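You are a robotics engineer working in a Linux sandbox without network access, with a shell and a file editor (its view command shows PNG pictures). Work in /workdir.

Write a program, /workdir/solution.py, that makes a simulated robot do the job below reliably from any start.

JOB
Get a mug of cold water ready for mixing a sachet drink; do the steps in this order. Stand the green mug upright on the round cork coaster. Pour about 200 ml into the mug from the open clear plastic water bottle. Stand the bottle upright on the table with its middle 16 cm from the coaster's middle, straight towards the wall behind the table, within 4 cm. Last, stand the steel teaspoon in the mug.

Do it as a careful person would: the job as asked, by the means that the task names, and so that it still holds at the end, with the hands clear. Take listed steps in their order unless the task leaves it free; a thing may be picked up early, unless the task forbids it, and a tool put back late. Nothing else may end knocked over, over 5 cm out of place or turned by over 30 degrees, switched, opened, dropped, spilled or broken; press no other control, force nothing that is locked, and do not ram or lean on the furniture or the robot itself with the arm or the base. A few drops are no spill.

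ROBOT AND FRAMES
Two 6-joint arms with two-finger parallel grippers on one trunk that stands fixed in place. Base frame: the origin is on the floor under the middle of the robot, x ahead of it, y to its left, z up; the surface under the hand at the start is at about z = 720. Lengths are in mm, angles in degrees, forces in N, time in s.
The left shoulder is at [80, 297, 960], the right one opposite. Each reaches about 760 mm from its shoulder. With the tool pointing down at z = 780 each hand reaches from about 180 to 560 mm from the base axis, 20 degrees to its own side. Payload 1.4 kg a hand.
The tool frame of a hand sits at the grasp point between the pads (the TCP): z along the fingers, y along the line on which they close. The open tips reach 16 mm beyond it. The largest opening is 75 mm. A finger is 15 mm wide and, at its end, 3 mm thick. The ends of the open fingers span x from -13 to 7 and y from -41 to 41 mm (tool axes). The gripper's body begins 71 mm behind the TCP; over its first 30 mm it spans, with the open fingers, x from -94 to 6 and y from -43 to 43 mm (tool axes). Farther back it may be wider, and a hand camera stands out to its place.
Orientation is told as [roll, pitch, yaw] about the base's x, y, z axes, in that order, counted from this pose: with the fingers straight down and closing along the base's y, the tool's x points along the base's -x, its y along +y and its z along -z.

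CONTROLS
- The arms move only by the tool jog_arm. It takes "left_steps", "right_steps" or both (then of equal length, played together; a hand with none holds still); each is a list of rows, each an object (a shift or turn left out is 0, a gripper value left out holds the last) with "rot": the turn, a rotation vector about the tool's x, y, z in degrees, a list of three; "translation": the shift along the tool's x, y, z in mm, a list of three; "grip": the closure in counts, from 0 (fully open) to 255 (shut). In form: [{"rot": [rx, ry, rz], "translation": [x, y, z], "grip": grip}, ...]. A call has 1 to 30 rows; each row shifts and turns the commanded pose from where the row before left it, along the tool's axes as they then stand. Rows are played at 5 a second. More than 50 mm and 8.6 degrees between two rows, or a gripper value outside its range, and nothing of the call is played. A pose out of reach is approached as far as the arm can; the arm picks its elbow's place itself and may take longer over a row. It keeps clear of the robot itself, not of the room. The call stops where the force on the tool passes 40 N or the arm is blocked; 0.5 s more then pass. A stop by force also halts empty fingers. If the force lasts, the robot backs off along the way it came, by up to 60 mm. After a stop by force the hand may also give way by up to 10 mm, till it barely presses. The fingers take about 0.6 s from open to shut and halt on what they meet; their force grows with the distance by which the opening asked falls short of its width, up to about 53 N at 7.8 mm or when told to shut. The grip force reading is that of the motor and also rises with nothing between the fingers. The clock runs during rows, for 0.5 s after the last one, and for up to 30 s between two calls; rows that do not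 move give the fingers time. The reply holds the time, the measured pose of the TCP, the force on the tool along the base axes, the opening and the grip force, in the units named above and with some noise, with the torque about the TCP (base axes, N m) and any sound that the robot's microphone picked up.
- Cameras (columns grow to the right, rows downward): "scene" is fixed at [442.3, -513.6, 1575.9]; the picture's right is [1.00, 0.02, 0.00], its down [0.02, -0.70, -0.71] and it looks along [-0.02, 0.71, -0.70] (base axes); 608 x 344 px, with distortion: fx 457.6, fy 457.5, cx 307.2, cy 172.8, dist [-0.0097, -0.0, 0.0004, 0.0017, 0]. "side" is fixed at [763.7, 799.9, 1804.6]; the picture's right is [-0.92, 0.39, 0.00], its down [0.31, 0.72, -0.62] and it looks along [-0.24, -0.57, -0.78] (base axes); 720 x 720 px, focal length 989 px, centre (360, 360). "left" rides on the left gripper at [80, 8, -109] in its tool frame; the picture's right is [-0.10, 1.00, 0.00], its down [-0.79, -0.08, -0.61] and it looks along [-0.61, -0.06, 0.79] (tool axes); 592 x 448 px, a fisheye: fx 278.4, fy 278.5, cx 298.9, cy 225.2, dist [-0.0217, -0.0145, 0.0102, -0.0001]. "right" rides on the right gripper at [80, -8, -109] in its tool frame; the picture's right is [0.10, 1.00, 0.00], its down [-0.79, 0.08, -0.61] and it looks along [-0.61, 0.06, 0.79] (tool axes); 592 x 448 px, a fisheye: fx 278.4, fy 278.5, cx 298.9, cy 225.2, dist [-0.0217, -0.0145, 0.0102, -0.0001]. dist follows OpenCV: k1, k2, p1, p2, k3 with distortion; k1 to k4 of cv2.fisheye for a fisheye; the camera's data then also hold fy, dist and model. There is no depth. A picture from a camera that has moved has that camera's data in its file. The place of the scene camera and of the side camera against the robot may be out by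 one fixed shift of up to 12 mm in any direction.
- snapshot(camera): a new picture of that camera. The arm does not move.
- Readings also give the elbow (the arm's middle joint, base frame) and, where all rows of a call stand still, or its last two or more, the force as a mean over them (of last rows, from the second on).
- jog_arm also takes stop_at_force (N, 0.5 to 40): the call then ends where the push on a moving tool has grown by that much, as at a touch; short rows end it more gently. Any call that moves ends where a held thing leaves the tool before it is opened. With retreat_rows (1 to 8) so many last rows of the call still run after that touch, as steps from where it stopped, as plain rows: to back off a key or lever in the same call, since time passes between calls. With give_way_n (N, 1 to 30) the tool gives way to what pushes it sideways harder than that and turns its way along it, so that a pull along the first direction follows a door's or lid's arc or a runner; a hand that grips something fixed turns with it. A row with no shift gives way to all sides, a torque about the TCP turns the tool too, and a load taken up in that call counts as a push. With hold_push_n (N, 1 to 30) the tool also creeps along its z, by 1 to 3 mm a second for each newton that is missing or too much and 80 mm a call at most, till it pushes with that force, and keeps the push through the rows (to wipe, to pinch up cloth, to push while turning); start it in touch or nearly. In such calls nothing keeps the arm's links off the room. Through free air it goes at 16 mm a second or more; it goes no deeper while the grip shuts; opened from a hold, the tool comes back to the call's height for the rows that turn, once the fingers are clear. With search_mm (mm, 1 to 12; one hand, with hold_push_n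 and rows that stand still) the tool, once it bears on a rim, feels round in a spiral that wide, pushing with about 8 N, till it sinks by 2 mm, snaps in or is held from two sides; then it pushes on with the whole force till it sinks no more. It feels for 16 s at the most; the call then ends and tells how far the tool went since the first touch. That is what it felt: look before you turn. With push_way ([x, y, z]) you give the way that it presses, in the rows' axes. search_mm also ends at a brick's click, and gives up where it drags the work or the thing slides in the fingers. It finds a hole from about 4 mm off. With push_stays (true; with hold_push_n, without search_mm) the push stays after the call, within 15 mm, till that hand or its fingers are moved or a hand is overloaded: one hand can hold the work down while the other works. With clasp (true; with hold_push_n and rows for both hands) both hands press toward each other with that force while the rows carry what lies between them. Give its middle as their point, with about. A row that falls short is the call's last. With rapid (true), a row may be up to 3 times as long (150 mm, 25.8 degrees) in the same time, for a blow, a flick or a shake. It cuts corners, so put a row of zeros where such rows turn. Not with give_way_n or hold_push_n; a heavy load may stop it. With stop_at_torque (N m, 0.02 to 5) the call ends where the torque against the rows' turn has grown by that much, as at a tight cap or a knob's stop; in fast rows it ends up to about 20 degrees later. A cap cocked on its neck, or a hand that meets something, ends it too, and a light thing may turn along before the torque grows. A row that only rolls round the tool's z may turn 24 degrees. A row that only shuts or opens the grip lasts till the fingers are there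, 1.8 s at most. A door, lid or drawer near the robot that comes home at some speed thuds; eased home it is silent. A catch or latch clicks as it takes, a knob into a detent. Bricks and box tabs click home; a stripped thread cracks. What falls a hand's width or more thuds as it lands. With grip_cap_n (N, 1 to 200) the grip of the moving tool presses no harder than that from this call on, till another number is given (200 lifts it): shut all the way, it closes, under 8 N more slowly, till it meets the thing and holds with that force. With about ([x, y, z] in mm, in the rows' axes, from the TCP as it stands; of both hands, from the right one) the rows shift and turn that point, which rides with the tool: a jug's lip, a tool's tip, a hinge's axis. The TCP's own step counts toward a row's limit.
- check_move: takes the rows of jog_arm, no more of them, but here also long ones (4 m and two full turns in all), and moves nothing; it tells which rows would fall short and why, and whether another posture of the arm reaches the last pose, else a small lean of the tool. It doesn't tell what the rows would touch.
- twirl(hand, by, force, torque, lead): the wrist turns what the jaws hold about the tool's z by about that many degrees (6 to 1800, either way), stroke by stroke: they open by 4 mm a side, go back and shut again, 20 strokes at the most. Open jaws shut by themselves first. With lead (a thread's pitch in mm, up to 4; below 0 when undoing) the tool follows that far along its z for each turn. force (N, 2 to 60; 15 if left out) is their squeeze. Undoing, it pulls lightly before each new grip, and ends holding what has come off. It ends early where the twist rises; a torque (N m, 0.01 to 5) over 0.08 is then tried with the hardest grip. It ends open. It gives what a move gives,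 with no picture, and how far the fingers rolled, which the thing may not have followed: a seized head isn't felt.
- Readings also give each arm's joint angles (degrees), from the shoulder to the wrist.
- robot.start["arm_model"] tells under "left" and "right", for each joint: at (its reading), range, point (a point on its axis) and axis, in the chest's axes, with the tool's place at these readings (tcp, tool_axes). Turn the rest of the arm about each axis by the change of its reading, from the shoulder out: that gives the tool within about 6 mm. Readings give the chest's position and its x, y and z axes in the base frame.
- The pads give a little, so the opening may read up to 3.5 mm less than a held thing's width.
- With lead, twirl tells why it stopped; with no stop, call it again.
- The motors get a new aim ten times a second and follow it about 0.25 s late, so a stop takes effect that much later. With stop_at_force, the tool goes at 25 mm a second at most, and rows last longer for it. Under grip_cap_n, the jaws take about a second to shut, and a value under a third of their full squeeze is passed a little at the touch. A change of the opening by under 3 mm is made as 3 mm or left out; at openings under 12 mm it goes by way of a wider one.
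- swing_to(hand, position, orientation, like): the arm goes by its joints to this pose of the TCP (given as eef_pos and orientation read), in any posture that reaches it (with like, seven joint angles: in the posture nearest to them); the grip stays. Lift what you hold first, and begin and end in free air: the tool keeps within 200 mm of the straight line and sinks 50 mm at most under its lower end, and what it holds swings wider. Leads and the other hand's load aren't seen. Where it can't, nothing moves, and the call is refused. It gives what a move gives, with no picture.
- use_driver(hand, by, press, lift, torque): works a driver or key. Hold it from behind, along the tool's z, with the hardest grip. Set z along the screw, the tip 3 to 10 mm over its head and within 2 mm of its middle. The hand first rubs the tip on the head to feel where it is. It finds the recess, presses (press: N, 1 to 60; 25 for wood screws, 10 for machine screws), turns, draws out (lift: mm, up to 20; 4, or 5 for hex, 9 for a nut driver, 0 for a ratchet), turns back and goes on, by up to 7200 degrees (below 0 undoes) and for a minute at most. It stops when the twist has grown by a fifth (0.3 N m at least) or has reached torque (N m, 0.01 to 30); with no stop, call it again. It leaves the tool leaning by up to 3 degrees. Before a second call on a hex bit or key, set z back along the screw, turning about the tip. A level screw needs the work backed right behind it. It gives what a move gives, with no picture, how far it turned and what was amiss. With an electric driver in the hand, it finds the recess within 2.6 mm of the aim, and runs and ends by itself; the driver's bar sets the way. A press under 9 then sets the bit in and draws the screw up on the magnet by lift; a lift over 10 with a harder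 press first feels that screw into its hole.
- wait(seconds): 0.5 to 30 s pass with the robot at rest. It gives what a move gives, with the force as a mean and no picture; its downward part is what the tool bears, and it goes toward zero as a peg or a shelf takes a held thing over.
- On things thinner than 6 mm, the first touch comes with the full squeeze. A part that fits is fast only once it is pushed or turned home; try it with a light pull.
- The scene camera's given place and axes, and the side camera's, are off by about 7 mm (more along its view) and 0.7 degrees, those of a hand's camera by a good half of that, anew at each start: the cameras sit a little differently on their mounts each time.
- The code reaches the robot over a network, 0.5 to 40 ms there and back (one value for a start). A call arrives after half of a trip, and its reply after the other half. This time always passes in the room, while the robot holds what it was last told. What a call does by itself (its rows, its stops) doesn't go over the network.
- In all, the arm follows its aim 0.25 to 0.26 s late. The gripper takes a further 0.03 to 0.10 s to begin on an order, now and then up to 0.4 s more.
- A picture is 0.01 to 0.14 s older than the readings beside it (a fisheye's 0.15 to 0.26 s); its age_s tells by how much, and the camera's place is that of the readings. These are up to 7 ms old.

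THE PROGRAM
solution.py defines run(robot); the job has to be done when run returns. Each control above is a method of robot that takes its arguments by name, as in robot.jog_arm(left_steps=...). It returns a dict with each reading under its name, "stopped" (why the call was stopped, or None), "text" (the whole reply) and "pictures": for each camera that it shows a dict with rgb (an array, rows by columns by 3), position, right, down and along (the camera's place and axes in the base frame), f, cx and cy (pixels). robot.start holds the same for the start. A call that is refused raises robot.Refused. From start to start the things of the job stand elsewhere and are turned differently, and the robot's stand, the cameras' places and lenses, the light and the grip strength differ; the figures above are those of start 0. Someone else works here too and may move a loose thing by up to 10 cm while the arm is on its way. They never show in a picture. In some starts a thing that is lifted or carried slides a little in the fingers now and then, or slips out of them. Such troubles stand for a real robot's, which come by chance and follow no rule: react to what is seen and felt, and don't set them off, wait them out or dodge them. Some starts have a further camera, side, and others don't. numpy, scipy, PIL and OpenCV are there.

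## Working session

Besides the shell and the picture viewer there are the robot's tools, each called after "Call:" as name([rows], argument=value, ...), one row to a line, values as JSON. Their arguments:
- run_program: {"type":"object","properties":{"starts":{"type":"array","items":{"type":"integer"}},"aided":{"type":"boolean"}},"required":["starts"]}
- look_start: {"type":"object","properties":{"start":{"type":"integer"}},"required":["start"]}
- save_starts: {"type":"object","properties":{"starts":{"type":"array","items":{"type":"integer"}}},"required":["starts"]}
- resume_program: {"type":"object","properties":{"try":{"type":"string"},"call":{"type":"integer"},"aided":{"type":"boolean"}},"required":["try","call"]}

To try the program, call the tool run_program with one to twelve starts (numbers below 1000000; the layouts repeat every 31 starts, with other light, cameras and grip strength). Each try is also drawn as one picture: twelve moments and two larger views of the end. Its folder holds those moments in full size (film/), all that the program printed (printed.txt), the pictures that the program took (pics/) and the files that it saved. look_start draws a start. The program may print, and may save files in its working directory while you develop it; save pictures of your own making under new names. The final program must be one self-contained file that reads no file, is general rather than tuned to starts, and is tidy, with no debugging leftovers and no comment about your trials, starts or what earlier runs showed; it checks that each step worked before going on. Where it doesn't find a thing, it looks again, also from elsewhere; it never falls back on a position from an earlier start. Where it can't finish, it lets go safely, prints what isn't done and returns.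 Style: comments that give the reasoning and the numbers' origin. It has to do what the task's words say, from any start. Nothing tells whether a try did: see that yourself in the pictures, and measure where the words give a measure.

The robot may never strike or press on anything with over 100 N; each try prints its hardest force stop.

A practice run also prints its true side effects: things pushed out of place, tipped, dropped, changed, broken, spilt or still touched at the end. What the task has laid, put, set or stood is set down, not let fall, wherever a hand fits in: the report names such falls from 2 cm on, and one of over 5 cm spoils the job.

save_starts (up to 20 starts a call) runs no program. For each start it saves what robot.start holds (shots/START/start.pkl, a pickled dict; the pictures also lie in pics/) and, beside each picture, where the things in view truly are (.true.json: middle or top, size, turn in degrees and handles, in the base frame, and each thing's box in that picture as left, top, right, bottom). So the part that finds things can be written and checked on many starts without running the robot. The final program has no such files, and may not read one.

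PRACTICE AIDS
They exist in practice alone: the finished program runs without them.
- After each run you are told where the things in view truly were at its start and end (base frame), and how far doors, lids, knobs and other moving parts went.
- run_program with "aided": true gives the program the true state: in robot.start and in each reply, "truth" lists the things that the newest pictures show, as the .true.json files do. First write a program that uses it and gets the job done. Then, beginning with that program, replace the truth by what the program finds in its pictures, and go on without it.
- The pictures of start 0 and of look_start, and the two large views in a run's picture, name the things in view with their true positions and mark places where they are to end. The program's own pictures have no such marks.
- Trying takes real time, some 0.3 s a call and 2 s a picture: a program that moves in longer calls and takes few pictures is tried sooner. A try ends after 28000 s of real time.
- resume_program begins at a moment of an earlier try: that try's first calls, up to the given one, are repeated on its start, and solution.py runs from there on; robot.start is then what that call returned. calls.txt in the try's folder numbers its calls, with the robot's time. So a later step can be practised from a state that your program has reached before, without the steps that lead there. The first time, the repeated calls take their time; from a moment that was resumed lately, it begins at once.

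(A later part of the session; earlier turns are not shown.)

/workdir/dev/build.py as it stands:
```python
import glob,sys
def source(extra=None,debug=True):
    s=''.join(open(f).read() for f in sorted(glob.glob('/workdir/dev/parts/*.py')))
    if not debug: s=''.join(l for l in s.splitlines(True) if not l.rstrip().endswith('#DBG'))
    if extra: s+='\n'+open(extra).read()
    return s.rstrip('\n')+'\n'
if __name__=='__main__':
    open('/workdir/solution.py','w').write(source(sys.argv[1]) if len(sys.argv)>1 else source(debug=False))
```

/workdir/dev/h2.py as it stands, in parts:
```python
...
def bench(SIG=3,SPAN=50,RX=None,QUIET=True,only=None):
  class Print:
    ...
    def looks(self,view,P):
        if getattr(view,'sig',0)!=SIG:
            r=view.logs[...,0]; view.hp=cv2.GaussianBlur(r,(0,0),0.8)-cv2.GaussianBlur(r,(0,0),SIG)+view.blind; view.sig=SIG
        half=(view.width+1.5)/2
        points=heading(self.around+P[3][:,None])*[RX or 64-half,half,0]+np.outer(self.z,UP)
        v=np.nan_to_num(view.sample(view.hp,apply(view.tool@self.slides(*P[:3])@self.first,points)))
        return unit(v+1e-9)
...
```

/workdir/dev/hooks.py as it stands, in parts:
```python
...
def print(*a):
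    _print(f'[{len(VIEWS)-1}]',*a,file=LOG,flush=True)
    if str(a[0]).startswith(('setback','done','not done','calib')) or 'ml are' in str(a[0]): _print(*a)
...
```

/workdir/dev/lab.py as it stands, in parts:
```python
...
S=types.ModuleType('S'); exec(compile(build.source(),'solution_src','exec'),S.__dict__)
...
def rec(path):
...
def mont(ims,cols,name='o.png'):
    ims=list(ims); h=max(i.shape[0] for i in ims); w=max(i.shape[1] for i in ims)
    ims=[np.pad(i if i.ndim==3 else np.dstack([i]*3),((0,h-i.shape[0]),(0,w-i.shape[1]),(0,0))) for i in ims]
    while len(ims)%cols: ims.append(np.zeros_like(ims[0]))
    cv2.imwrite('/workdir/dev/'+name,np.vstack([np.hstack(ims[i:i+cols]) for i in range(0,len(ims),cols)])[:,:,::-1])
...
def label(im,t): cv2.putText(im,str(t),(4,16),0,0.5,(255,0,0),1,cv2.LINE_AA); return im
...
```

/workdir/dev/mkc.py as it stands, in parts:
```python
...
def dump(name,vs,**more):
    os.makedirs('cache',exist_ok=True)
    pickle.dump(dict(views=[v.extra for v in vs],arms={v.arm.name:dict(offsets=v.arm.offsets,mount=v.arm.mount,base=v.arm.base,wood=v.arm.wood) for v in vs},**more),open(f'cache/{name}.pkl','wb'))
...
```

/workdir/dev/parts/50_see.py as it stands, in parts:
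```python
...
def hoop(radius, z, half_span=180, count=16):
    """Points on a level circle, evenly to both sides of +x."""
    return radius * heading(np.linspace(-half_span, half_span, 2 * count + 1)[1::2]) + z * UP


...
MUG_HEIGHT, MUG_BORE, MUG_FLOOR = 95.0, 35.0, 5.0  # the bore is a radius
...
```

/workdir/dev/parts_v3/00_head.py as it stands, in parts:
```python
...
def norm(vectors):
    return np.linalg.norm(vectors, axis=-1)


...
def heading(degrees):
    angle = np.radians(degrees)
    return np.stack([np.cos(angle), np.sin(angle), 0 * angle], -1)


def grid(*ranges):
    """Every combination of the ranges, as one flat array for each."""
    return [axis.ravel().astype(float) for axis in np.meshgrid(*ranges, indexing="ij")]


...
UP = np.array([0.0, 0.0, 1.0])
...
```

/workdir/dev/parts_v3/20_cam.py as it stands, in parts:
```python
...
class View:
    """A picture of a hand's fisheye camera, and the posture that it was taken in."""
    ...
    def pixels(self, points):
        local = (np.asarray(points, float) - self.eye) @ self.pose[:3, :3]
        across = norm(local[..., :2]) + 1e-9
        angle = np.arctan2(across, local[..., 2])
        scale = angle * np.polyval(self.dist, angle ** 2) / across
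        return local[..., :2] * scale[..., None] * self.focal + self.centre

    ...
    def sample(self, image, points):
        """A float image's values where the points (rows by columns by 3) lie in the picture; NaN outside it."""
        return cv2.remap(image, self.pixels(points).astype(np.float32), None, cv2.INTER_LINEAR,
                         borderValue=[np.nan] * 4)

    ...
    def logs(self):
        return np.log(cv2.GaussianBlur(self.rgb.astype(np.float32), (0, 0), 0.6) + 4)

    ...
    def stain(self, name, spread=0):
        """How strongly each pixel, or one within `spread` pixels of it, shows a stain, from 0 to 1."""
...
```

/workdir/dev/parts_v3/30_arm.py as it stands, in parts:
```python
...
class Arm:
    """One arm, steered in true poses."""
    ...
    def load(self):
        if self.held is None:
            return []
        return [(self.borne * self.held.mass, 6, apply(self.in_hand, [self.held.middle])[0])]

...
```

```bash
cd /workdir/dev; sed -i 's/points=heading(self.around+P\[3\]\[:,None\])\*\[RX or 64-half,half,0\]/points=heading(self.around+P[3][:,None])*([RX,RX,0] if RX else half)/' h2.py; python - <<'E'
from h2 import *
for RX in(26,27.5,29,30.5): bench(RX=RX,only=sel)
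bench(RX=None,only=sel)
for SIG in (2,5): bench(RX=29,SIG=SIG,only=sel)
bench(RX=29,QUIET=False)
E
```

```text
3 50 26 rms [2.01 3.55 3.59 5.4  0.88] max [ 5.9   8.92  5.43 12.81  0.95] min c 0.6781102418899536
3 50 27.5 rms [2.44 2.27 3.59 8.72 0.84] max [ 5.1   4.15  5.43 14.94  0.94] min c 0.5834602117538452
3 50 29 rms [0.92 2.78 3.59 2.08 0.91] max [2.13 7.36 5.43 4.24 0.95] min c 0.810036838054657
3 50 30.5 rms [1.67 2.67 3.59 1.68 0.89] max [3.25 7.34 5.43 3.37 0.93] min c 0.7934394478797913
3 50 None rms [0.83 3.2  3.59 1.78 0.9 ] max [2.11 8.08 5.43 3.32 0.95] min c 0.8148233890533447
2 50 29 rms [0.84 2.83 3.59 2.12 0.9 ] max [1.78 7.27 5.43 4.26 0.94] min c 0.8051959276199341
5 50 29 rms [0.91 2.86 3.59 2.06 0.91] max [1.84 7.53 5.43 4.06 0.95] min c 0.804266631603241
-- 016_start0
016_start0 40 [ 0.17 -0.11] 0.2 [ 0.15 -0.15  0.19  0.01] 0.98 0.99 tilt 0.4 true 1 [-1.18 -2.61 -2.11] 0.6s
016_start0 43 [2.07 0.74] -17.7 [  2.75   4.64 -17.67   3.32] 0.83 0.90 tilt 30.9 true 33 [-2.1  -2.39 -1.31] 0.6s
016_start0 45 [2.31 1.53] -16.6 [  2.99   5.19 -16.6    4.01] 0.82 0.94 tilt 67.3 true 68 [ 0.69 -4.7  -1.44] 0.5s
016_start0 47 [2.39 2.2 ] -17.2 [  3.07   5.99 -17.17   4.93] 0.87 0.94 tilt 69.0 true 70 [ 1.14 -3.83 -0.1 ] 0.6s
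016_start0 49 [2.4  2.77] -18.0 [  3.09   6.75 -18.01   5.83] 0.89 0.93 tilt 70.9 true 72 [ 1.53 -4.82 -0.78] 0.5s
016_start0 51 [2.48 3.93] -18.6 [  3.16   8.05 -18.64   7.79] 0.85 0.92 tilt 72.8 true 74 [ 1.8  -4.31  0.15] 0.6s
016_start0 53 [2.47 4.3 ] -19.0 [  3.16   8.5  -18.99   8.68] 0.75 0.91 tilt 75.1 true 76 [ 1.11 -4.22 -0.17] 0.7s
016_start0 55 [2.45 4.57] -19.1 [  3.14   8.79 -19.07   9.35] 0.73 0.91 tilt 77.7 true 79 [ 0.74 -4.49 -0.36] 0.5s
016_start0 57 [2.44 4.58] -19.1 [  3.13   8.81 -19.13   9.45] 0.81 0.91 tilt 80.2 true 81 [ 1.86 -4.5   0.18] 0.6s
016_start0 59 [2.31 5.04] -19.0 [  2.99   9.24 -19.03   9.81] 0.83 0.91 tilt 79.8 true 81 [ 6.17 -1.23  0.96] 0.6s
016_start0 66 [2.24 4.8 ] -19.7 [  2.92   9.18 -19.75  10.15] 0.81 0.87 tilt 44.3 true 46 [-2.1  -1.95 -3.05] 0.7s
016_start0 68 [2.27 5.21] -19.2 [  2.95   9.46 -19.2   10.23] 0.85 0.91 tilt 0.6 true 1 [-1.51 -4.68 -3.34] 0.5s
-- 016_start0
016_start0 93 [ 0.15 -0.07] 0.2 [ 0.11 -0.13  0.24  0.01] 0.98 0.99 tilt 0.3 true 0 [-4.02 -2.56 -0.52] 0.6s
016_start0 96 [6.4  0.66] -1.3 [ 6.61  0.98 -1.3  -3.46] 0.81 0.87 tilt 44.5 true 45 [-3.25 -4.86  0.54] 0.7s
016_start0 98 [6.05 0.65] -2.0 [ 6.36  1.14 -1.98 -3.53] 0.85 0.91 tilt 68.6 true 70 [-1.11 -4.38  1.27] 0.6s
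016_start0 100 [6.04 0.64] -2.1 [ 6.36  1.16 -2.06 -3.53] 0.85 0.91 tilt 70.5 true 72 [-0.7  -4.44  0.83] 0.6s
016_start0 102 [6.09 0.74] -1.9 [ 6.38  1.21 -1.86 -3.56] 0.85 0.91 tilt 73.2 true 74 [-0.54 -3.76  0.89] 0.6s
016_start0 104 [6.12 0.72] -1.9 [ 6.41  1.18 -1.85 -3.68] 0.85 0.91 tilt 75.6 true 77 [-0.85 -4.03  0.56] 0.7s
016_start0 106 [6.26 0.74] -1.5 [ 6.49  1.11 -1.47 -3.57] 0.85 0.91 tilt 78.4 true 79 [-0.55 -4.63  0.59] 0.6s
016_start0 108 [6.32 0.63] -1.5 [ 6.56  1.02 -1.55 -3.64] 0.86 0.92 tilt 80.8 true 82 [ 0.18 -3.41  1.16] 0.6s
016_start0 110 [6.21 0.67] -1.7 [ 6.48  1.11 -1.74 -3.63] 0.86 0.92 tilt 83.5 true 84 [ 0.68 -3.64  1.16] 0.7s
016_start0 112 [6.21 0.75] -1.6 [ 6.47  1.15 -1.61 -3.57] 0.85 0.92 tilt 86.1 true 87 [ 0.87 -3.51  0.89] 0.6s
016_start0 114 [6.21 0.74] -1.6 [ 6.47  1.15 -1.65 -3.57] 0.86 0.92 tilt 88.5 true 89 [ 0.82 -3.17  1.5 ] 0.6s
016_start0 116 [6.43 0.77] -1.1 [ 6.61  1.05 -1.15 -3.58] 0.85 0.91 tilt 90.4 true 91 [ 1.09 -3.04  1.83] 0.8s
016_start0 118 [6.23 0.74] -1.6 [ 6.48  1.14 -1.61 -3.57] 0.85 0.91 tilt 90.6 true 91 [ 0.95 -2.98  1.43] 0.7s
016_start0 121 [6.31 0.87] -1.4 [ 6.54  1.22 -1.42 -3.54] 0.85 0.91 tilt 2.7 true 2 [-7.36 -1.82  0.37] 0.6s
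-- 016_start1
016_start1 40 [ 0.13 -0.01] 0.3 [ 0.13 -0.07  0.32  0.03] 0.97 0.98 tilt 0.2 true 0 [ 0.7  -3.54 -2.44] 0.6s
016_start1 43 [ 0.07 -0.27] -0.1 [ 0.08 -0.26 -0.08  0.09] 0.91 0.92 tilt 45.2 true 45 [ 1.27 -5.43 -1.77] 0.5s
016_start1 45 [ 0.19 -0.4 ] -0.2 [ 0.19 -0.37 -0.17  0.19] 0.93 0.93 tilt 70.0 true 70 [ 2.03 -4.37 -0.  ] 0.6s
016_start1 47 [ 0.09 -0.33] -0.3 [ 0.1  -0.28 -0.33  0.21] 0.92 0.93 tilt 71.8 true 72 [ 3.09 -5.06 -0.76] 0.6s
016_start1 49 [-0.16 -0.18] -0.6 [-0.16 -0.07 -0.64  0.03] 0.92 0.93 tilt 73.8 true 74 [ 2.43 -4.61 -0.72] 0.7s
016_start1 51 [ 0.02 -0.14] -0.2 [ 0.02 -0.11 -0.2   0.04] 0.93 0.94 tilt 76.9 true 77 [ 2.5  -5.62 -0.69] 0.6s
016_start1 53 [-0.13 -0.08] -0.5 [-0.12  0.01 -0.52  0.04] 0.92 0.93 tilt 79.0 true 79 [ 3.05 -5.13 -0.14] 0.6s
016_start1 55 [-0.02 -0.13] -0.4 [-0.02 -0.07 -0.37  0.07] 0.93 0.94 tilt 81.7 true 82 [ 3.37 -4.81 -0.59] 0.7s
016_start1 57 [-0.17 -0.12] -0.7 [-0.16 -0.01 -0.7   0.16] 0.93 0.94 tilt 83.8 true 84 [ 3.59 -4.62  0.  ] 0.6s
016_start1 59 [-0.04 -0.22] -0.5 [-0.03 -0.14 -0.51  0.13] 0.94 0.94 tilt 87.0 true 87 [ 3.22 -4.27 -0.54] 0.6s
016_start1 61 [ 0.08 -0.28] -0.4 [ 0.08 -0.22 -0.35  0.28] 0.93 0.94 tilt 89.4 true 90 [ 3.19 -4.59 -0.14] 0.6s
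016_start1 63 [-0.11 -0.15] -0.6 [-0.1  -0.05 -0.57  0.17] 0.93 0.94 tilt 91.5 true 92 [ 3.74 -3.73 -0.32] 0.7s
016_start1 65 [-0.23 -0.05] -0.8 [-0.22  0.08 -0.81  0.26] 0.93 0.94 tilt 92.2 true 93 [ 3.36 -4.66  0.09] 0.6s
016_start1 68 [-0.01  0.28] 0.1 [-0.01  0.27  0.08  0.11] 0.90 0.91 tilt 0.1 true 1 [-3.34 -6.14 -2.93] 0.6s
-- 016_start2
016_start2 58 [-0.57  0.49] -0.8 [-0.48  0.65 -0.78 -0.73] 0.94 0.97 tilt 1.2 true 1 [-1.52  0.79  2.76] 0.7s
016_start2 61 [-0.33  0.43] -0.2 [-0.31  0.47 -0.22 -0.51] 0.91 0.93 tilt 45.1 true 46 [-3.59 -1.42  0.64] 0.6s
016_start2 63 [ 0.08 -0.06] -0.1 [ 0.09 -0.04 -0.09 -0.54] 0.93 0.95 tilt 70.5 true 71 [-4.25 -2.43 -0.25] 0.6s
016_start2 65 [-0.59  0.29] -1.1 [-0.47  0.53 -1.14 -0.36] 0.93 0.95 tilt 71.2 true 73 [-1.75 -1.74 -0.01] 0.6s
016_start2 67 [-0.56  0.3 ] -1.2 [-0.43  0.54 -1.17 -0.36] 0.92 0.95 tilt 73.8 true 75 [-3.06 -1.85 -0.77] 0.7s
016_start2 69 [-0.32  0.22] -0.8 [-0.23  0.38 -0.8  -0.5 ] 0.91 0.94 tilt 76.6 true 78 [-2.63 -2.08 -0.68] 0.6s
016_start2 71 [-0.67  0.47] -1.4 [-0.51  0.75 -1.38 -0.25] 0.89 0.94 tilt 78.6 true 80 [-2.25 -2.81 -0.38] 0.6s
016_start2 73 [-0.45  0.38] -1.1 [-0.33  0.6  -1.08 -0.26] 0.88 0.94 tilt 81.4 true 83 [-2.24 -2.24 -1.13] 0.7s
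016_start2 75 [-0.54  0.36] -1.5 [-0.37  0.66 -1.49 -0.36] 0.88 0.94 tilt 84.0 true 85 [-2.08 -2.96 -0.68] 0.6s
016_start2 77 [-0.51  0.35] -1.5 [-0.35  0.65 -1.49 -0.36] 0.88 0.94 tilt 86.4 true 88 [-1.57 -3.07 -1.47] 0.6s
016_start2 79 [-0.61  0.38] -1.6 [-0.43  0.71 -1.63 -0.35] 0.88 0.93 tilt 88.3 true 90 [-1.85 -2.7  -0.84] 0.6s
016_start2 81 [-0.55  0.33] -1.5 [-0.37  0.64 -1.55 -0.35] 0.87 0.93 tilt 88.7 true 90 [-1.54 -1.92 -0.82] 0.6s
016_start2 84 [-0.4   0.89] -0.8 [-0.32  1.05 -0.77 -0.5 ] 0.89 0.93 tilt 0.9 true 1 [-3.95  2.21 -1.09] 0.6s
-- 016_start5
016_start5 70 [-0.13  0.24] -0.5 [ 0.02  0.37 -0.48  0.08] 0.92 0.96 tilt 0.7 true 1 [-2.59  1.13 -3.86] 0.6s
016_start5 73 [-0.25  0.46] -0.5 [-0.08  0.61 -0.54  0.07] 0.83 0.90 tilt 44.7 true 45 [-0.6   0.92 -2.48] 0.7s
016_start5 75 [1.88 1.43] -17.9 [  6.65   7.11 -17.85  -7.04] 0.77 0.81 tilt 63.4 true 64 [-0.2   0.7  -2.04] 0.6s
016_start5 86 [2.47 2.14] -16.7 [  6.99   7.41 -16.7   -9.17] 0.80 0.82 tilt 1.7 true 1 [-1.45  0.45 -4.24] 0.6s
-- 014_start0
014_start0 39 [ 0.14 -0.07] 0.2 [ 0.14 -0.11  0.24  0.04] 0.99 1.00 tilt 0.2 true 0 [-0.85 -3.39 -3.18] 0.7s
014_start0 40 [ 0.13 -0.06] 0.2 [ 0.12 -0.09  0.21  0.05] 0.98 0.99 tilt 0.2 true 1 [-1.9  -2.79 -2.71] 0.6s
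014_start0 42 [ 0.2  -0.12] 0.2 [ 0.2  -0.16  0.21  0.09] 0.98 0.98 tilt 0.3 true 0 [-2.32 -4.72 -3.4 ] 0.6s
014_start0 49 [1.22 1.97] -8.5 [ 1.34  3.46 -8.45  4.22] 0.83 0.95 tilt 9.3 true 9 [-2.78 -2.36 -3.16] 0.8s
014_start0 56 [1.72 2.17] -8.2 [ 1.84  3.62 -8.22  4.46] 0.90 0.95 tilt 7.7 true 8 [-3.53 -3.98 -3.57] 0.6s
014_start0 63 [1.38 2.38] -8.9 [ 1.49  3.95 -8.93  4.49] 0.90 0.95 tilt 7.6 true 7 [-1.91 -3.88 -3.4 ] 0.6s
014_start0 70 [1.26 2.55] -9.6 [ 1.37  4.23 -9.56  4.54] 0.88 0.94 tilt 10.0 true 9 [-6.58 -2.53 -3.34] 0.6s
-- 014_start3
014_start3 39 [-0.04  0.  ] -0.1 [-0.02  0.02 -0.1   0.03] 0.99 1.00 tilt 0.1 true 0 [-0.3   3.18  3.22] 0.7s
014_start3 40 [-0.18  0.1 ] -0.2 [-0.14  0.15 -0.24  0.02] 0.98 0.99 tilt 0.2 true 0 [-0.99  3.15  3.19] 0.6s
014_start3 43 [ 0.2  -0.07] 0.4 [ 0.13 -0.15  0.42  0.07] 0.98 0.98 tilt 0.1 true 1 [-0.27  0.37  5.17] 0.8s
014_start3 50 [ 0.28 -0.11] 0.2 [ 0.24 -0.15  0.25 -0.12] 0.96 0.98 tilt 3.3 true 3 [0.48 0.45 5.01] 0.8s
014_start3 57 [0.02 0.11] -0.2 [ 0.06  0.15 -0.2   0.02] 0.93 0.96 tilt 0.2 true 1 [-4.83  0.95 -0.82] 0.6s
3 50 29 rms [0.9  2.61 3.54 1.99 0.93] max [2.13 7.36 6.14 5.17 1.  ] min c 0.810036838054657
```

```bash
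cd /workdir/dev; cat > mks.py <<'E'
from lab import *
import sys
out=[]
for r in sys.argv[1:]:
    D,arms,V=rec(r)
    for i,v in enumerate(V):
        e=v.extra
        if e['tag'] in('look_round','stand_spoon') and e['things'].get('mug') is not None:
            out.append(dict(run=r,i=i,e={k:x for k,x in e.items() if k not in('truth',)},arm={k:getattr(v.arm,k) for k in('name','side','offsets','mount','base','wood')},t=v.truth))
    print(r,[(o['i'],o['e']['tag'][0],o['e']['held'] or '', 'spoon' in o['e']['things']) for o in out if o['run']==r][-24:]); print(V[-1].truth.get('teaspoon'),V[-1].truth.get('mug'))
    del D,arms,V
pickle.dump(out,open('cache/tours.pkl','wb')); print(len(out))
E
python mks.py 016_start0 016_start1 016_start2 015_start0 015_start1 015_start2 016_start5; cat crop.py
```

```text
016_start0 [(287, 'l', '', False), (288, 'l', '', False), (289, 'l', '', False), (290, 'l', '', False), (291, 'l', '', False), (292, 'l', '', False), (293, 'l', '', False), (294, 'l', '', False), (295, 'l', '', False), (296, 'l', '', False), (297, 'l', '', False), (298, 'l', '', False), (299, 'l', '', False), (300, 'l', '', False), (301, 'l', '', False), (302, 'l', '', False), (303, 'l', '', False), (304, 'l', '', False), (305, 'l', '', False), (306, 'l', '', False), (307, 'l', '', False), (308, 'l', '', False), (309, 'l', '', False), (310, 'l', '', False)]
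{'name': 'teaspoon', 'centre': [482.0, 119.0, 795.0], 'size': [140.0, 29.0, 14.0], 'yaw': -178.0, 'tilt': 64, 'foot_top_z': [728.0, 862.0], 'handles': [[491.0, 120.0, 812.0]]} {'name': 'mug', 'centre': [458.0, 132.0, 773.0], 'size': [116.0, 78.0, 95.0], 'yaw': 108.0, 'tilt': 0, 'foot_top_z': [726.0, 821.0], 'handles': [[441.0, 182.0, 781.0]]}
016_start1 [(31, 'l', '', True), (32, 'l', '', True), (33, 'l', '', True), (69, 'l', '', True), (70, 'l', '', True), (71, 'l', '', True), (72, 'l', '', True), (73, 'l', '', True), (74, 'l', '', True), (75, 's', '', True), (76, 's', '', True), (77, 's', '', True), (78, 's', 'spoon', True), (79, 's', '', True), (80, 's', 'spoon', True), (81, 's', '', True), (82, 's', '', True), (83, 's', '', True), (84, 'l', '', False), (85, 'l', '', False), (86, 'l', '', False), (87, 'l', '', False), (88, 'l', '', False), (89, 'l', '', False)]
{'name': 'teaspoon', 'centre': [378.0, 16.0, 795.0], 'size': [140.0, 29.0, 14.0], 'yaw': 56.0, 'tilt': 63, 'foot_top_z': [729.0, 860.0], 'handles': [[373.0, 8.0, 812.0]]} {'name': 'mug', 'centre': [374.0, 19.0, 773.0], 'size': [116.0, 78.0, 95.0], 'yaw': -138.0, 'tilt': 0, 'foot_top_z': [726.0, 821.0], 'handles': [[334.0, -17.0, 781.0]]}
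016_start2 [(49, 'l', '', True), (50, 'l', '', True), (51, 'l', '', True), (85, 'l', '', True), (86, 'l', '', True), (87, 'l', '', True), (88, 'l', '', True), (89, 'l', '', True), (90, 'l', '', True), (91, 's', '', True), (92, 's', '', True), (93, 's', '', True), (94, 's', 'spoon', True), (95, 's', '', True), (96, 's', 'spoon', True), (97, 's', '', True), (98, 's', '', True), (99, 's', '', True), (100, 'l', '', False), (101, 'l', '', False), (102, 'l', '', False), (103, 'l', '', False), (104, 'l', '', False), (105, 'l', '', False)]
{'name': 'teaspoon', 'centre': [517.0, 86.0, 796.0], 'size': [140.0, 29.0, 14.0], 'yaw': 152.0, 'tilt': 67, 'foot_top_z': [728.0, 864.0], 'handles': [[524.0, 82.0, 814.0]]} {'name': 'mug', 'centre': [479.0, 93.0, 773.0], 'size': [116.0, 78.0, 95.0], 'yaw': 169.0, 'tilt': 0, 'foot_top_z': [726.0, 821.0], 'handles': [[427.0, 103.0, 781.0]]}
015_start0 []
{'name': 'teaspoon', 'centre': [403.0, 314.0, 727.0], 'size': [140.0, 29.0, 14.0], 'yaw': -82.0, 'tilt': 0, 'foot_top_z': [720.0, 734.0], 'handles': [[400.0, 333.0, 727.0]]} {'name': 'mug', 'centre': [603.0, 147.0, 767.0], 'size': [116.0, 78.0, 95.0], 'yaw': 125.0, 'tilt': 0, 'foot_top_z': [720.0, 815.0], 'handles': [[572.0, 190.0, 775.0]]}
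015_start1 []
{'name': 'teaspoon', 'centre': [434.0, 298.0, 727.0], 'size': [140.0, 29.0, 14.0], 'yaw': -13.0, 'tilt': 0, 'foot_top_z': [720.0, 734.0], 'handles': [[415.0, 302.0, 727.0]]} {'name': 'mug', 'centre': [544.0, 112.0, 767.0], 'size': [116.0, 78.0, 95.0], 'yaw': -131.0, 'tilt': 0, 'foot_top_z': [720.0, 815.0], 'handles': [[509.0, 72.0, 775.0]]}
015_start2 []
{'name': 'teaspoon', 'centre': [497.0, 283.0, 727.0], 'size': [140.0, 29.0, 14.0], 'yaw': -117.0, 'tilt': 0, 'foot_top_z': [720.0, 734.0], 'handles': [[506.0, 300.0, 727.0]]} {'name': 'mug', 'centre': [693.0, -19.0, 767.0], 'size': [116.0, 78.0, 95.0], 'yaw': 175.0, 'tilt': 0, 'foot_top_z': [720.0, 815.0], 'handles': [[640.0, -14.0, 775.0]]}
016_start5 [(51, 'l', '', True), (52, 'l', '', True), (53, 'l', '', True), (54, 'l', '', True), (55, 'l', '', True), (56, 'l', '', True), (57, 'l', '', True), (58, 'l', '', True), (59, 'l', '', True), (60, 'l', '', True), (61, 'l', '', True), (62, 'l', '', True), (63, 'l', '', True), (64, 'l', '', True), (65, 'l', '', True), (77, 'l', '', True), (78, 'l', '', True), (79, 'l', '', True), (80, 'l', '', True), (81, 'l', '', True), (82, 'l', '', True), (83, 'l', '', True), (84, 'l', '', True), (85, 'l', '', True)]
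{'name': 'teaspoon', 'centre': [506.0, 84.0, 727.0], 'size': [140.0, 29.0, 14.0], 'yaw': 99.0, 'tilt': 0, 'foot_top_z': [720.0, 734.0], 'handles': [[509.0, 65.0, 727.0]]} {'name': 'mug', 'centre': [462.0, -99.0, 773.0], 'size': [116.0, 78.0, 95.0], 'yaw': -88.0, 'tilt': 0, 'foot_top_z': [726.0, 821.0], 'handles': [[464.0, -152.0, 781.0]]}
325
# crop.py RUN thing idx : zoomed crops around a thing (model marks on second copy)
from lab import *
from v10 import TH,draw
from v8 import truepose
def crop(v,n,i,half=70,size=300,marks=True,p=None):
    p=v.extra['things'][n] if p is None else p; c=v.pixels(p[:3,3]+TH[n].middle); s=size/(2*half)
    M=np.array([[-s,0,size/2+s*c[0]],[0,-s,size/2+s*c[1]]]); im=cv2.warpAffine(v.rgb,M,(size,size),flags=cv2.INTER_CUBIC); im=np.uint8((im*(200/np.percentile(v.rgb,97))).clip(0,255))
    if marks: draw(im,v,TH[n],p,(255,0,0),M)
    return label(im,f'{i} {v.arm.name[0]} {norm(v.eye-p[:3,3]):.0f} {TH[n].clarity([v],p):.2f}')
if __name__=='__main__':
    D,arms,V=rec(sys.argv[1]); n=sys.argv[2]
    mont([crop(V[i],n,i,marks=len(sys.argv)<5) for i in eval(sys.argv[3])],6)
```

```bash
cd /workdir/dev; cat > s2.py <<'E'
from lab import *
def tours():
    R=pickle.load(open('cache/tours.pkl','rb')); V={}
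    for r in R:
        a=S.Arm.__new__(S.Arm); a.__dict__.update(r['arm']); e=r['e']; a.bent_joints=lambda e=e:e['joints']; a.reply={a.name+'_grip_width':e['width']}; a.held=None
        v=S.View(a,e['pic']); v.r=r; v.extra=e; V[r['run'][2:3]+r['run'][-1],r['i']]=v
    return V
def crop(v,i,half=50,size=290,pts=None):
    p=v.extra['things']['mug']; c=v.pixels(p[:3,3]+[0,0,90]); s=size/(2*half)
    M=np.array([[-s,0,size/2+s*c[0]],[0,-s,size/2+s*c[1]]]); im=cv2.warpAffine(v.rgb,M,(size,size),flags=cv2.INTER_CUBIC); im=np.uint8((im*(200/np.percentile(v.rgb,97))).clip(0,255))
    if pts is not None:
        for u in v.pixels(pts)@M[:,:2].T+M[:,2]: cv2.circle(im,tuple(np.int32(u*16)),16,(255,0,0),-1,cv2.LINE_AA,4)
    return label(im,f'{i} {v.arm.name[0]} {norm(v.eye-p[:3,3]):.0f}')
if __name__=='__main__':
    V=tours()
    ks=[('61',i) for i in range(84,90)]+[('62',i) for i in range(100,106)]+[('60',i) for i in(193,198,200,204,209,211)]+[('61',i) for i in(76,81,82,83)]+[('62',i) for i in(98,99)]
    mont([crop(V[k],k,half=50 if k[1] not in(82,98) else 150) for k in ks],6)
E
python s2.py
```

```text
(no output)
```

View /workdir/dev/o.png

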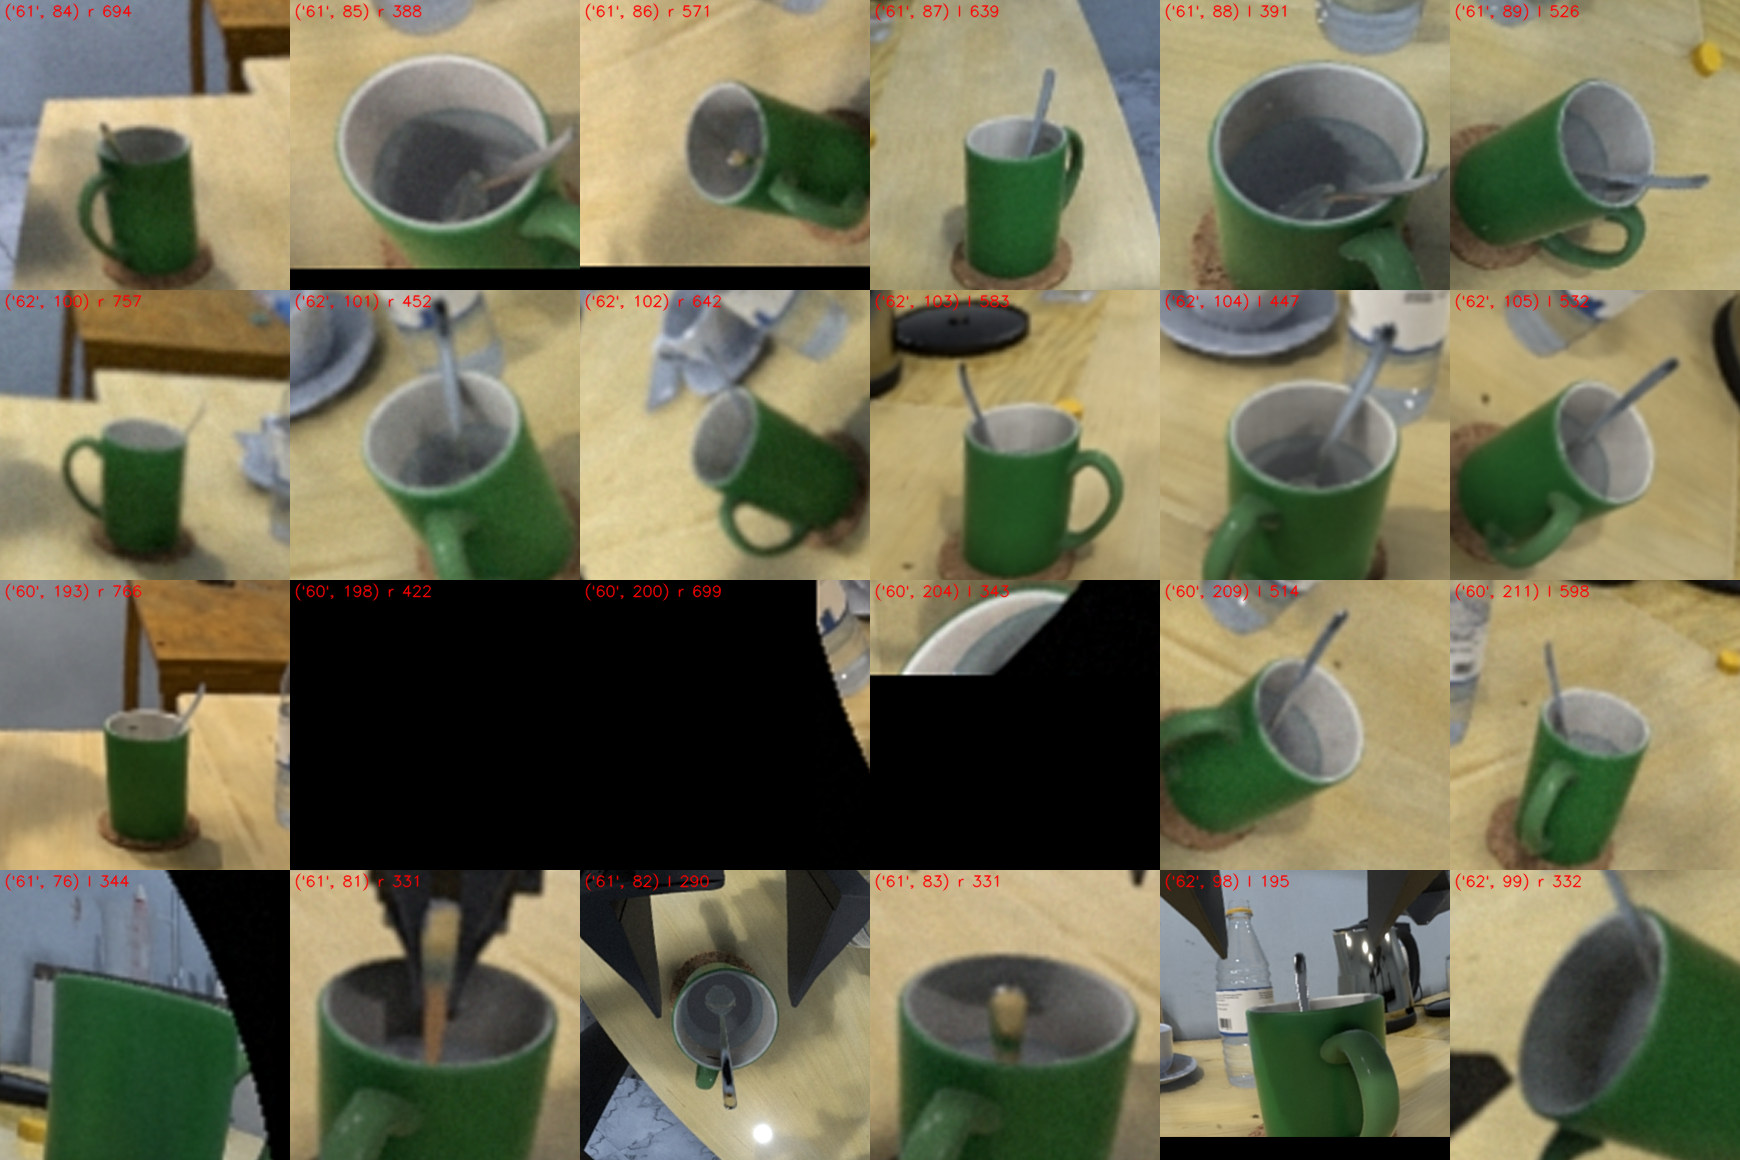

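```bash
cd /workdir/dev; cat > s3.py <<'E'
from s2 import *
V=tours()
def handle_shown(views,place,kind):
    way,lean,z=np.meshgrid(np.arange(0,360,4),np.radians(np.arange(14,38,3)),np.arange(8,40,3),indexing='ij')
    points=(place+heading(way)*(33+z*np.tan(lean))[...,None]+(MUG_HEIGHT+z)[...,None]*UP).reshape(-1,z.shape[-1],3)
    sc=[]
    for v in views:
        if kind==0: im=np.nan_to_num(v.stain('grey'))
        if kind==1: im=np.nan_to_num(v.stain('grey'))
        thin=cv2.morphologyEx(im,cv2.MORPH_TOPHAT,np.ones((9,9)))
        if kind==1: thin=np.maximum(thin,1.5*cv2.morphologyEx(v.logs[...,0],cv2.MORPH_BLACKHAT,np.ones((9,9)))).clip(0,1)
        s=np.nan_to_num(v.sample(cv2.dilate(thin,np.ones((2,2)))+v.blind,points))
        sc.append(np.median(s,1))
    sc=np.sort(sc,0)[-(len(views)+1)//2:] if 0 else np.sort(sc,0)[-3:]
    m=sc.mean(0); k=m.argmax()
    return m[k],way.reshape(len(m),-1)[k,0],np.degrees(lean.reshape(len(m),-1)[k,0]),sc[:,k]
groups={}
for k,v in V.items():
    if v.extra['tag']!='look_round': continue
    key=(k[0],'spoon' in v.extra['things'],tuple(v.extra['things']['mug'][:3,3].round(2)),)
    groups.setdefault(key,[]).append((k[1],v))
for key,g in groups.items():
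    vs=[v for _,v in g]; t=[v.truth for v in []]
    tm=[v.r['t']['mug'] for v in vs if 'mug' in v.r['t']]
    print(key[:2],g[0][0],len(vs),*(('%.2f %d %d'%r[:3],r[3]) for r in [handle_shown(vs,np.array(key[2]),kind) for kind in(0,1)]))
E
python s3.py
```

```text
('60', True) 28 6 ('0.22 200 35', array([0.1 , 0.27, 0.28], dtype=float32)) ('0.63 220 35', array([0.26, 0.71, 0.92], dtype=float32))
('60', True) 61 3 ('0.15 180 35', array([0.  , 0.2 , 0.24], dtype=float32)) ('0.45 244 35', array([0.15, 0.19, 1.  ], dtype=float32))
('60', True) 69 20 ('0.45 212 26', array([0.31, 0.47, 0.56], dtype=float32)) ('0.89 148 32', array([0.77, 0.93, 0.97], dtype=float32))
('60', True) 122 20 ('0.49 88 35', array([0.11, 0.35, 1.  ], dtype=float32)) ('0.83 152 35', array([0.64, 0.91, 0.96], dtype=float32))
('60', True) 142 20 ('0.46 84 29', array([0.06, 0.31, 1.  ], dtype=float32)) ('0.93 148 32', array([0.84, 0.96, 0.98], dtype=float32))
('60', True) 162 20 ('0.40 56 26', array([0.08, 0.13, 1.  ], dtype=float32)) ('0.90 148 35', array([0.77, 0.92, 1.  ], dtype=float32))
('60', False) 191 20 ('0.89 0 17', array([0.81, 0.92, 0.93], dtype=float32)) ('1.00 0 14', array([0.99, 1.  , 1.  ], dtype=float32))
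('60', False) 211 40 ('0.96 24 17', array([0.9 , 0.99, 1.  ], dtype=float32)) ('1.00 8 32', array([1., 1., 1.], dtype=float32))
('60', False) 231 60 ('1.00 52 20', array([1., 1., 1.], dtype=float32)) ('1.00 0 20', array([1., 1., 1.], dtype=float32))
('61', True) 28 6 ('0.27 168 20', array([0.07, 0.33, 0.41], dtype=float32)) ('0.73 212 32', array([0.25, 0.95, 1.  ], dtype=float32))
('61', True) 69 6 ('0.22 256 35', array([0.07, 0.24, 0.35], dtype=float32)) ('0.52 208 35', array([0.16, 0.65, 0.75], dtype=float32))
('61', False) 84 6 ('0.78 236 32', array([0.61, 0.76, 0.99], dtype=float32)) ('0.78 236 32', array([0.61, 0.76, 0.99], dtype=float32))
('62', True) 28 6 ('0.18 140 32', array([0.  , 0.26, 0.28], dtype=float32)) ('0.70 172 14', array([0.48, 0.76, 0.85], dtype=float32))
('62', True) 34 6 ('0.16 232 35', array([0.06, 0.1 , 0.32], dtype=float32)) ('0.55 188 35', array([0.13, 0.74, 0.76], dtype=float32))
('62', True) 46 6 ('0.17 248 35', array([0.02, 0.09, 0.41], dtype=float32)) ('0.73 192 35', array([0.23, 0.97, 0.99], dtype=float32))
('62', True) 85 6 ('0.17 268 35', array([0.  , 0.08, 0.45], dtype=float32)) ('0.38 40 29', array([0.1 , 0.49, 0.55], dtype=float32))
('62', False) 100 6 ('0.58 336 32', array([0.25, 0.48, 1.  ], dtype=float32)) ('0.86 336 29', array([0.74, 0.84, 1.  ], dtype=float32))
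('65', True) 28 6 ('0.32 152 29', array([0.08, 0.11, 0.76], dtype=float32)) ('0.72 232 32', array([0.66, 0.7 , 0.8 ], dtype=float32))
('65', True) 36 6 ('0.36 160 35', array([0.1 , 0.24, 0.73], dtype=float32)) ('0.71 224 29', array([0.6 , 0.76, 0.78], dtype=float32))
('65', True) 46 20 ('0.55 164 32', array([0.42, 0.52, 0.7 ], dtype=float32)) ('0.86 216 26', array([0.77, 0.83, 0.98], dtype=float32))
('65', True) 77 9 ('0.39 84 35', array([0.18, 0.24, 0.74], dtype=float32)) ('0.70 220 17', array([0.42, 0.67, 1.  ], dtype=float32))
```

```bash
cd /workdir/dev; cat > s3.py <<'E'
from s2 import *
V=tours()
def handle_shown(views,place,kind):
    way,lean,z=grid(np.arange(0,360,4),np.radians(np.arange(14,38,3)),np.arange(8,40,3))
    points=(place+heading(way)*(33+z*np.tan(lean))[:,None]+np.outer(MUG_HEIGHT+z,UP)).reshape(-1,11,3)
    sc=[]
    for v in views:
        im=np.nan_to_num(v.stain('grey'))
        thin=cv2.morphologyEx(im,cv2.MORPH_TOPHAT,np.ones((9,9)))
        cv2.fillConvexPoly(thin,v.pixels(place+hoop(44,MUG_HEIGHT)).astype(np.int32),0)
        if kind&1: thin=cv2.dilate(thin,np.ones((3,3)))
        s=np.nan_to_num(v.sample(thin,points))
        sc.append(np.median(s,1) if kind<2 else s.mean(1))
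    sc=np.sort(sc,0)[-len(views)//3:]
    m=sc.mean(0); k=m.argmax()
    return m[k],way.reshape(len(m),-1)[k,0],np.degrees(lean.reshape(len(m),-1)[k,0]),sc[:,k]
groups={}
for k,v in V.items():
    if v.extra['tag']!='look_round': continue
    key=(k[0],'spoon' in v.extra['things'],tuple(v.extra['things']['mug'][:3,3].round(2)),)
    groups.setdefault(key,[]).append((k[1],v))
for key,g in groups.items():
  for vs in ([[v for _,v in g][:20]] if len(g)<20 else [[v for _,v in g][:20],[g[i][1] for i in(2,7,9,12,17,19)]]):
    print(key[:2],g[0][0],len(vs),*('%.2f %d %d |'%r[:3] for r in [handle_shown(vs,np.array(key[2]),kind) for kind in(0,1,2,3)]))
E
python s3.py
```

```text
('60', True) 28 6 0.12 340 14 | 0.29 92 23 | 0.14 68 14 | 0.27 96 14 |
('60', True) 61 3 0.09 340 14 | 0.21 300 26 | 0.14 300 14 | 0.20 300 14 |
('60', True) 69 20 0.14 56 35 | 0.22 176 26 | 0.11 172 23 | 0.19 172 26 |
('60', True) 69 6 0.17 88 14 | 0.24 88 32 | 0.16 68 14 | 0.23 88 35 |
('60', True) 122 20 0.17 84 23 | 0.23 76 14 | 0.18 80 29 | 0.24 80 35 |
('60', True) 122 6 0.50 84 23 | 0.50 76 14 | 0.48 88 35 | 0.49 96 35 |
('60', True) 142 20 0.17 80 17 | 0.23 76 14 | 0.19 76 14 | 0.24 76 17 |
('60', True) 142 6 0.50 72 14 | 0.50 68 14 | 0.49 88 35 | 0.50 92 35 |
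('60', True) 162 20 0.14 52 26 | 0.18 176 26 | 0.15 84 35 | 0.19 72 17 |
('60', True) 162 6 0.39 80 35 | 0.39 76 20 | 0.40 92 35 | 0.42 92 35 |
('60', False) 191 20 0.65 8 35 | 0.84 8 35 | 0.53 4 35 | 0.71 0 26 |
('60', False) 191 6 0.55 8 35 | 0.79 8 35 | 0.47 84 35 | 0.61 8 35 |
('60', False) 211 20 0.66 8 35 | 0.83 8 35 | 0.55 4 23 | 0.70 4 26 |
('60', False) 211 6 0.56 12 35 | 0.72 12 32 | 0.44 12 35 | 0.57 12 32 |
('60', False) 231 20 0.71 8 35 | 0.84 8 35 | 0.55 4 29 | 0.70 4 26 |
('60', False) 231 6 0.59 8 35 | 0.70 12 29 | 0.46 8 35 | 0.60 8 32 |
('61', True) 28 6 0.22 84 20 | 0.31 88 23 | 0.26 84 32 | 0.35 84 35 |
('61', True) 69 6 0.12 16 26 | 0.22 16 23 | 0.15 16 17 | 0.21 16 20 |
('61', False) 84 6 0.85 232 26 | 0.88 228 20 | 0.72 232 26 | 0.82 232 23 |
('62', True) 28 6 0.13 156 17 | 0.19 156 14 | 0.18 172 35 | 0.24 168 35 |
('62', True) 34 6 0.10 84 26 | 0.21 88 26 | 0.12 92 26 | 0.20 88 32 |
('62', True) 46 6 0.11 156 20 | 0.17 52 35 | 0.15 172 35 | 0.22 164 35 |
('62', True) 85 6 0.14 288 14 | 0.22 288 23 | 0.16 176 35 | 0.23 172 35 |
('62', False) 100 6 0.69 336 29 | 0.75 340 20 | 0.59 336 17 | 0.67 336 14 |
('65', True) 28 6 0.26 148 35 | 0.42 160 29 | 0.24 148 35 | 0.33 144 35 |
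('65', True) 36 6 0.32 164 35 | 0.41 168 35 | 0.24 164 35 | 0.33 156 35 |
('65', True) 46 20 0.11 164 35 | 0.22 164 35 | 0.09 160 35 | 0.16 168 35 |
('65', True) 46 6 0.01 276 14 | 0.03 324 35 | 0.04 332 35 | 0.07 328 35 |
('65', True) 77 9 0.11 172 35 | 0.17 292 14 | 0.10 292 20 | 0.16 272 14 |
```

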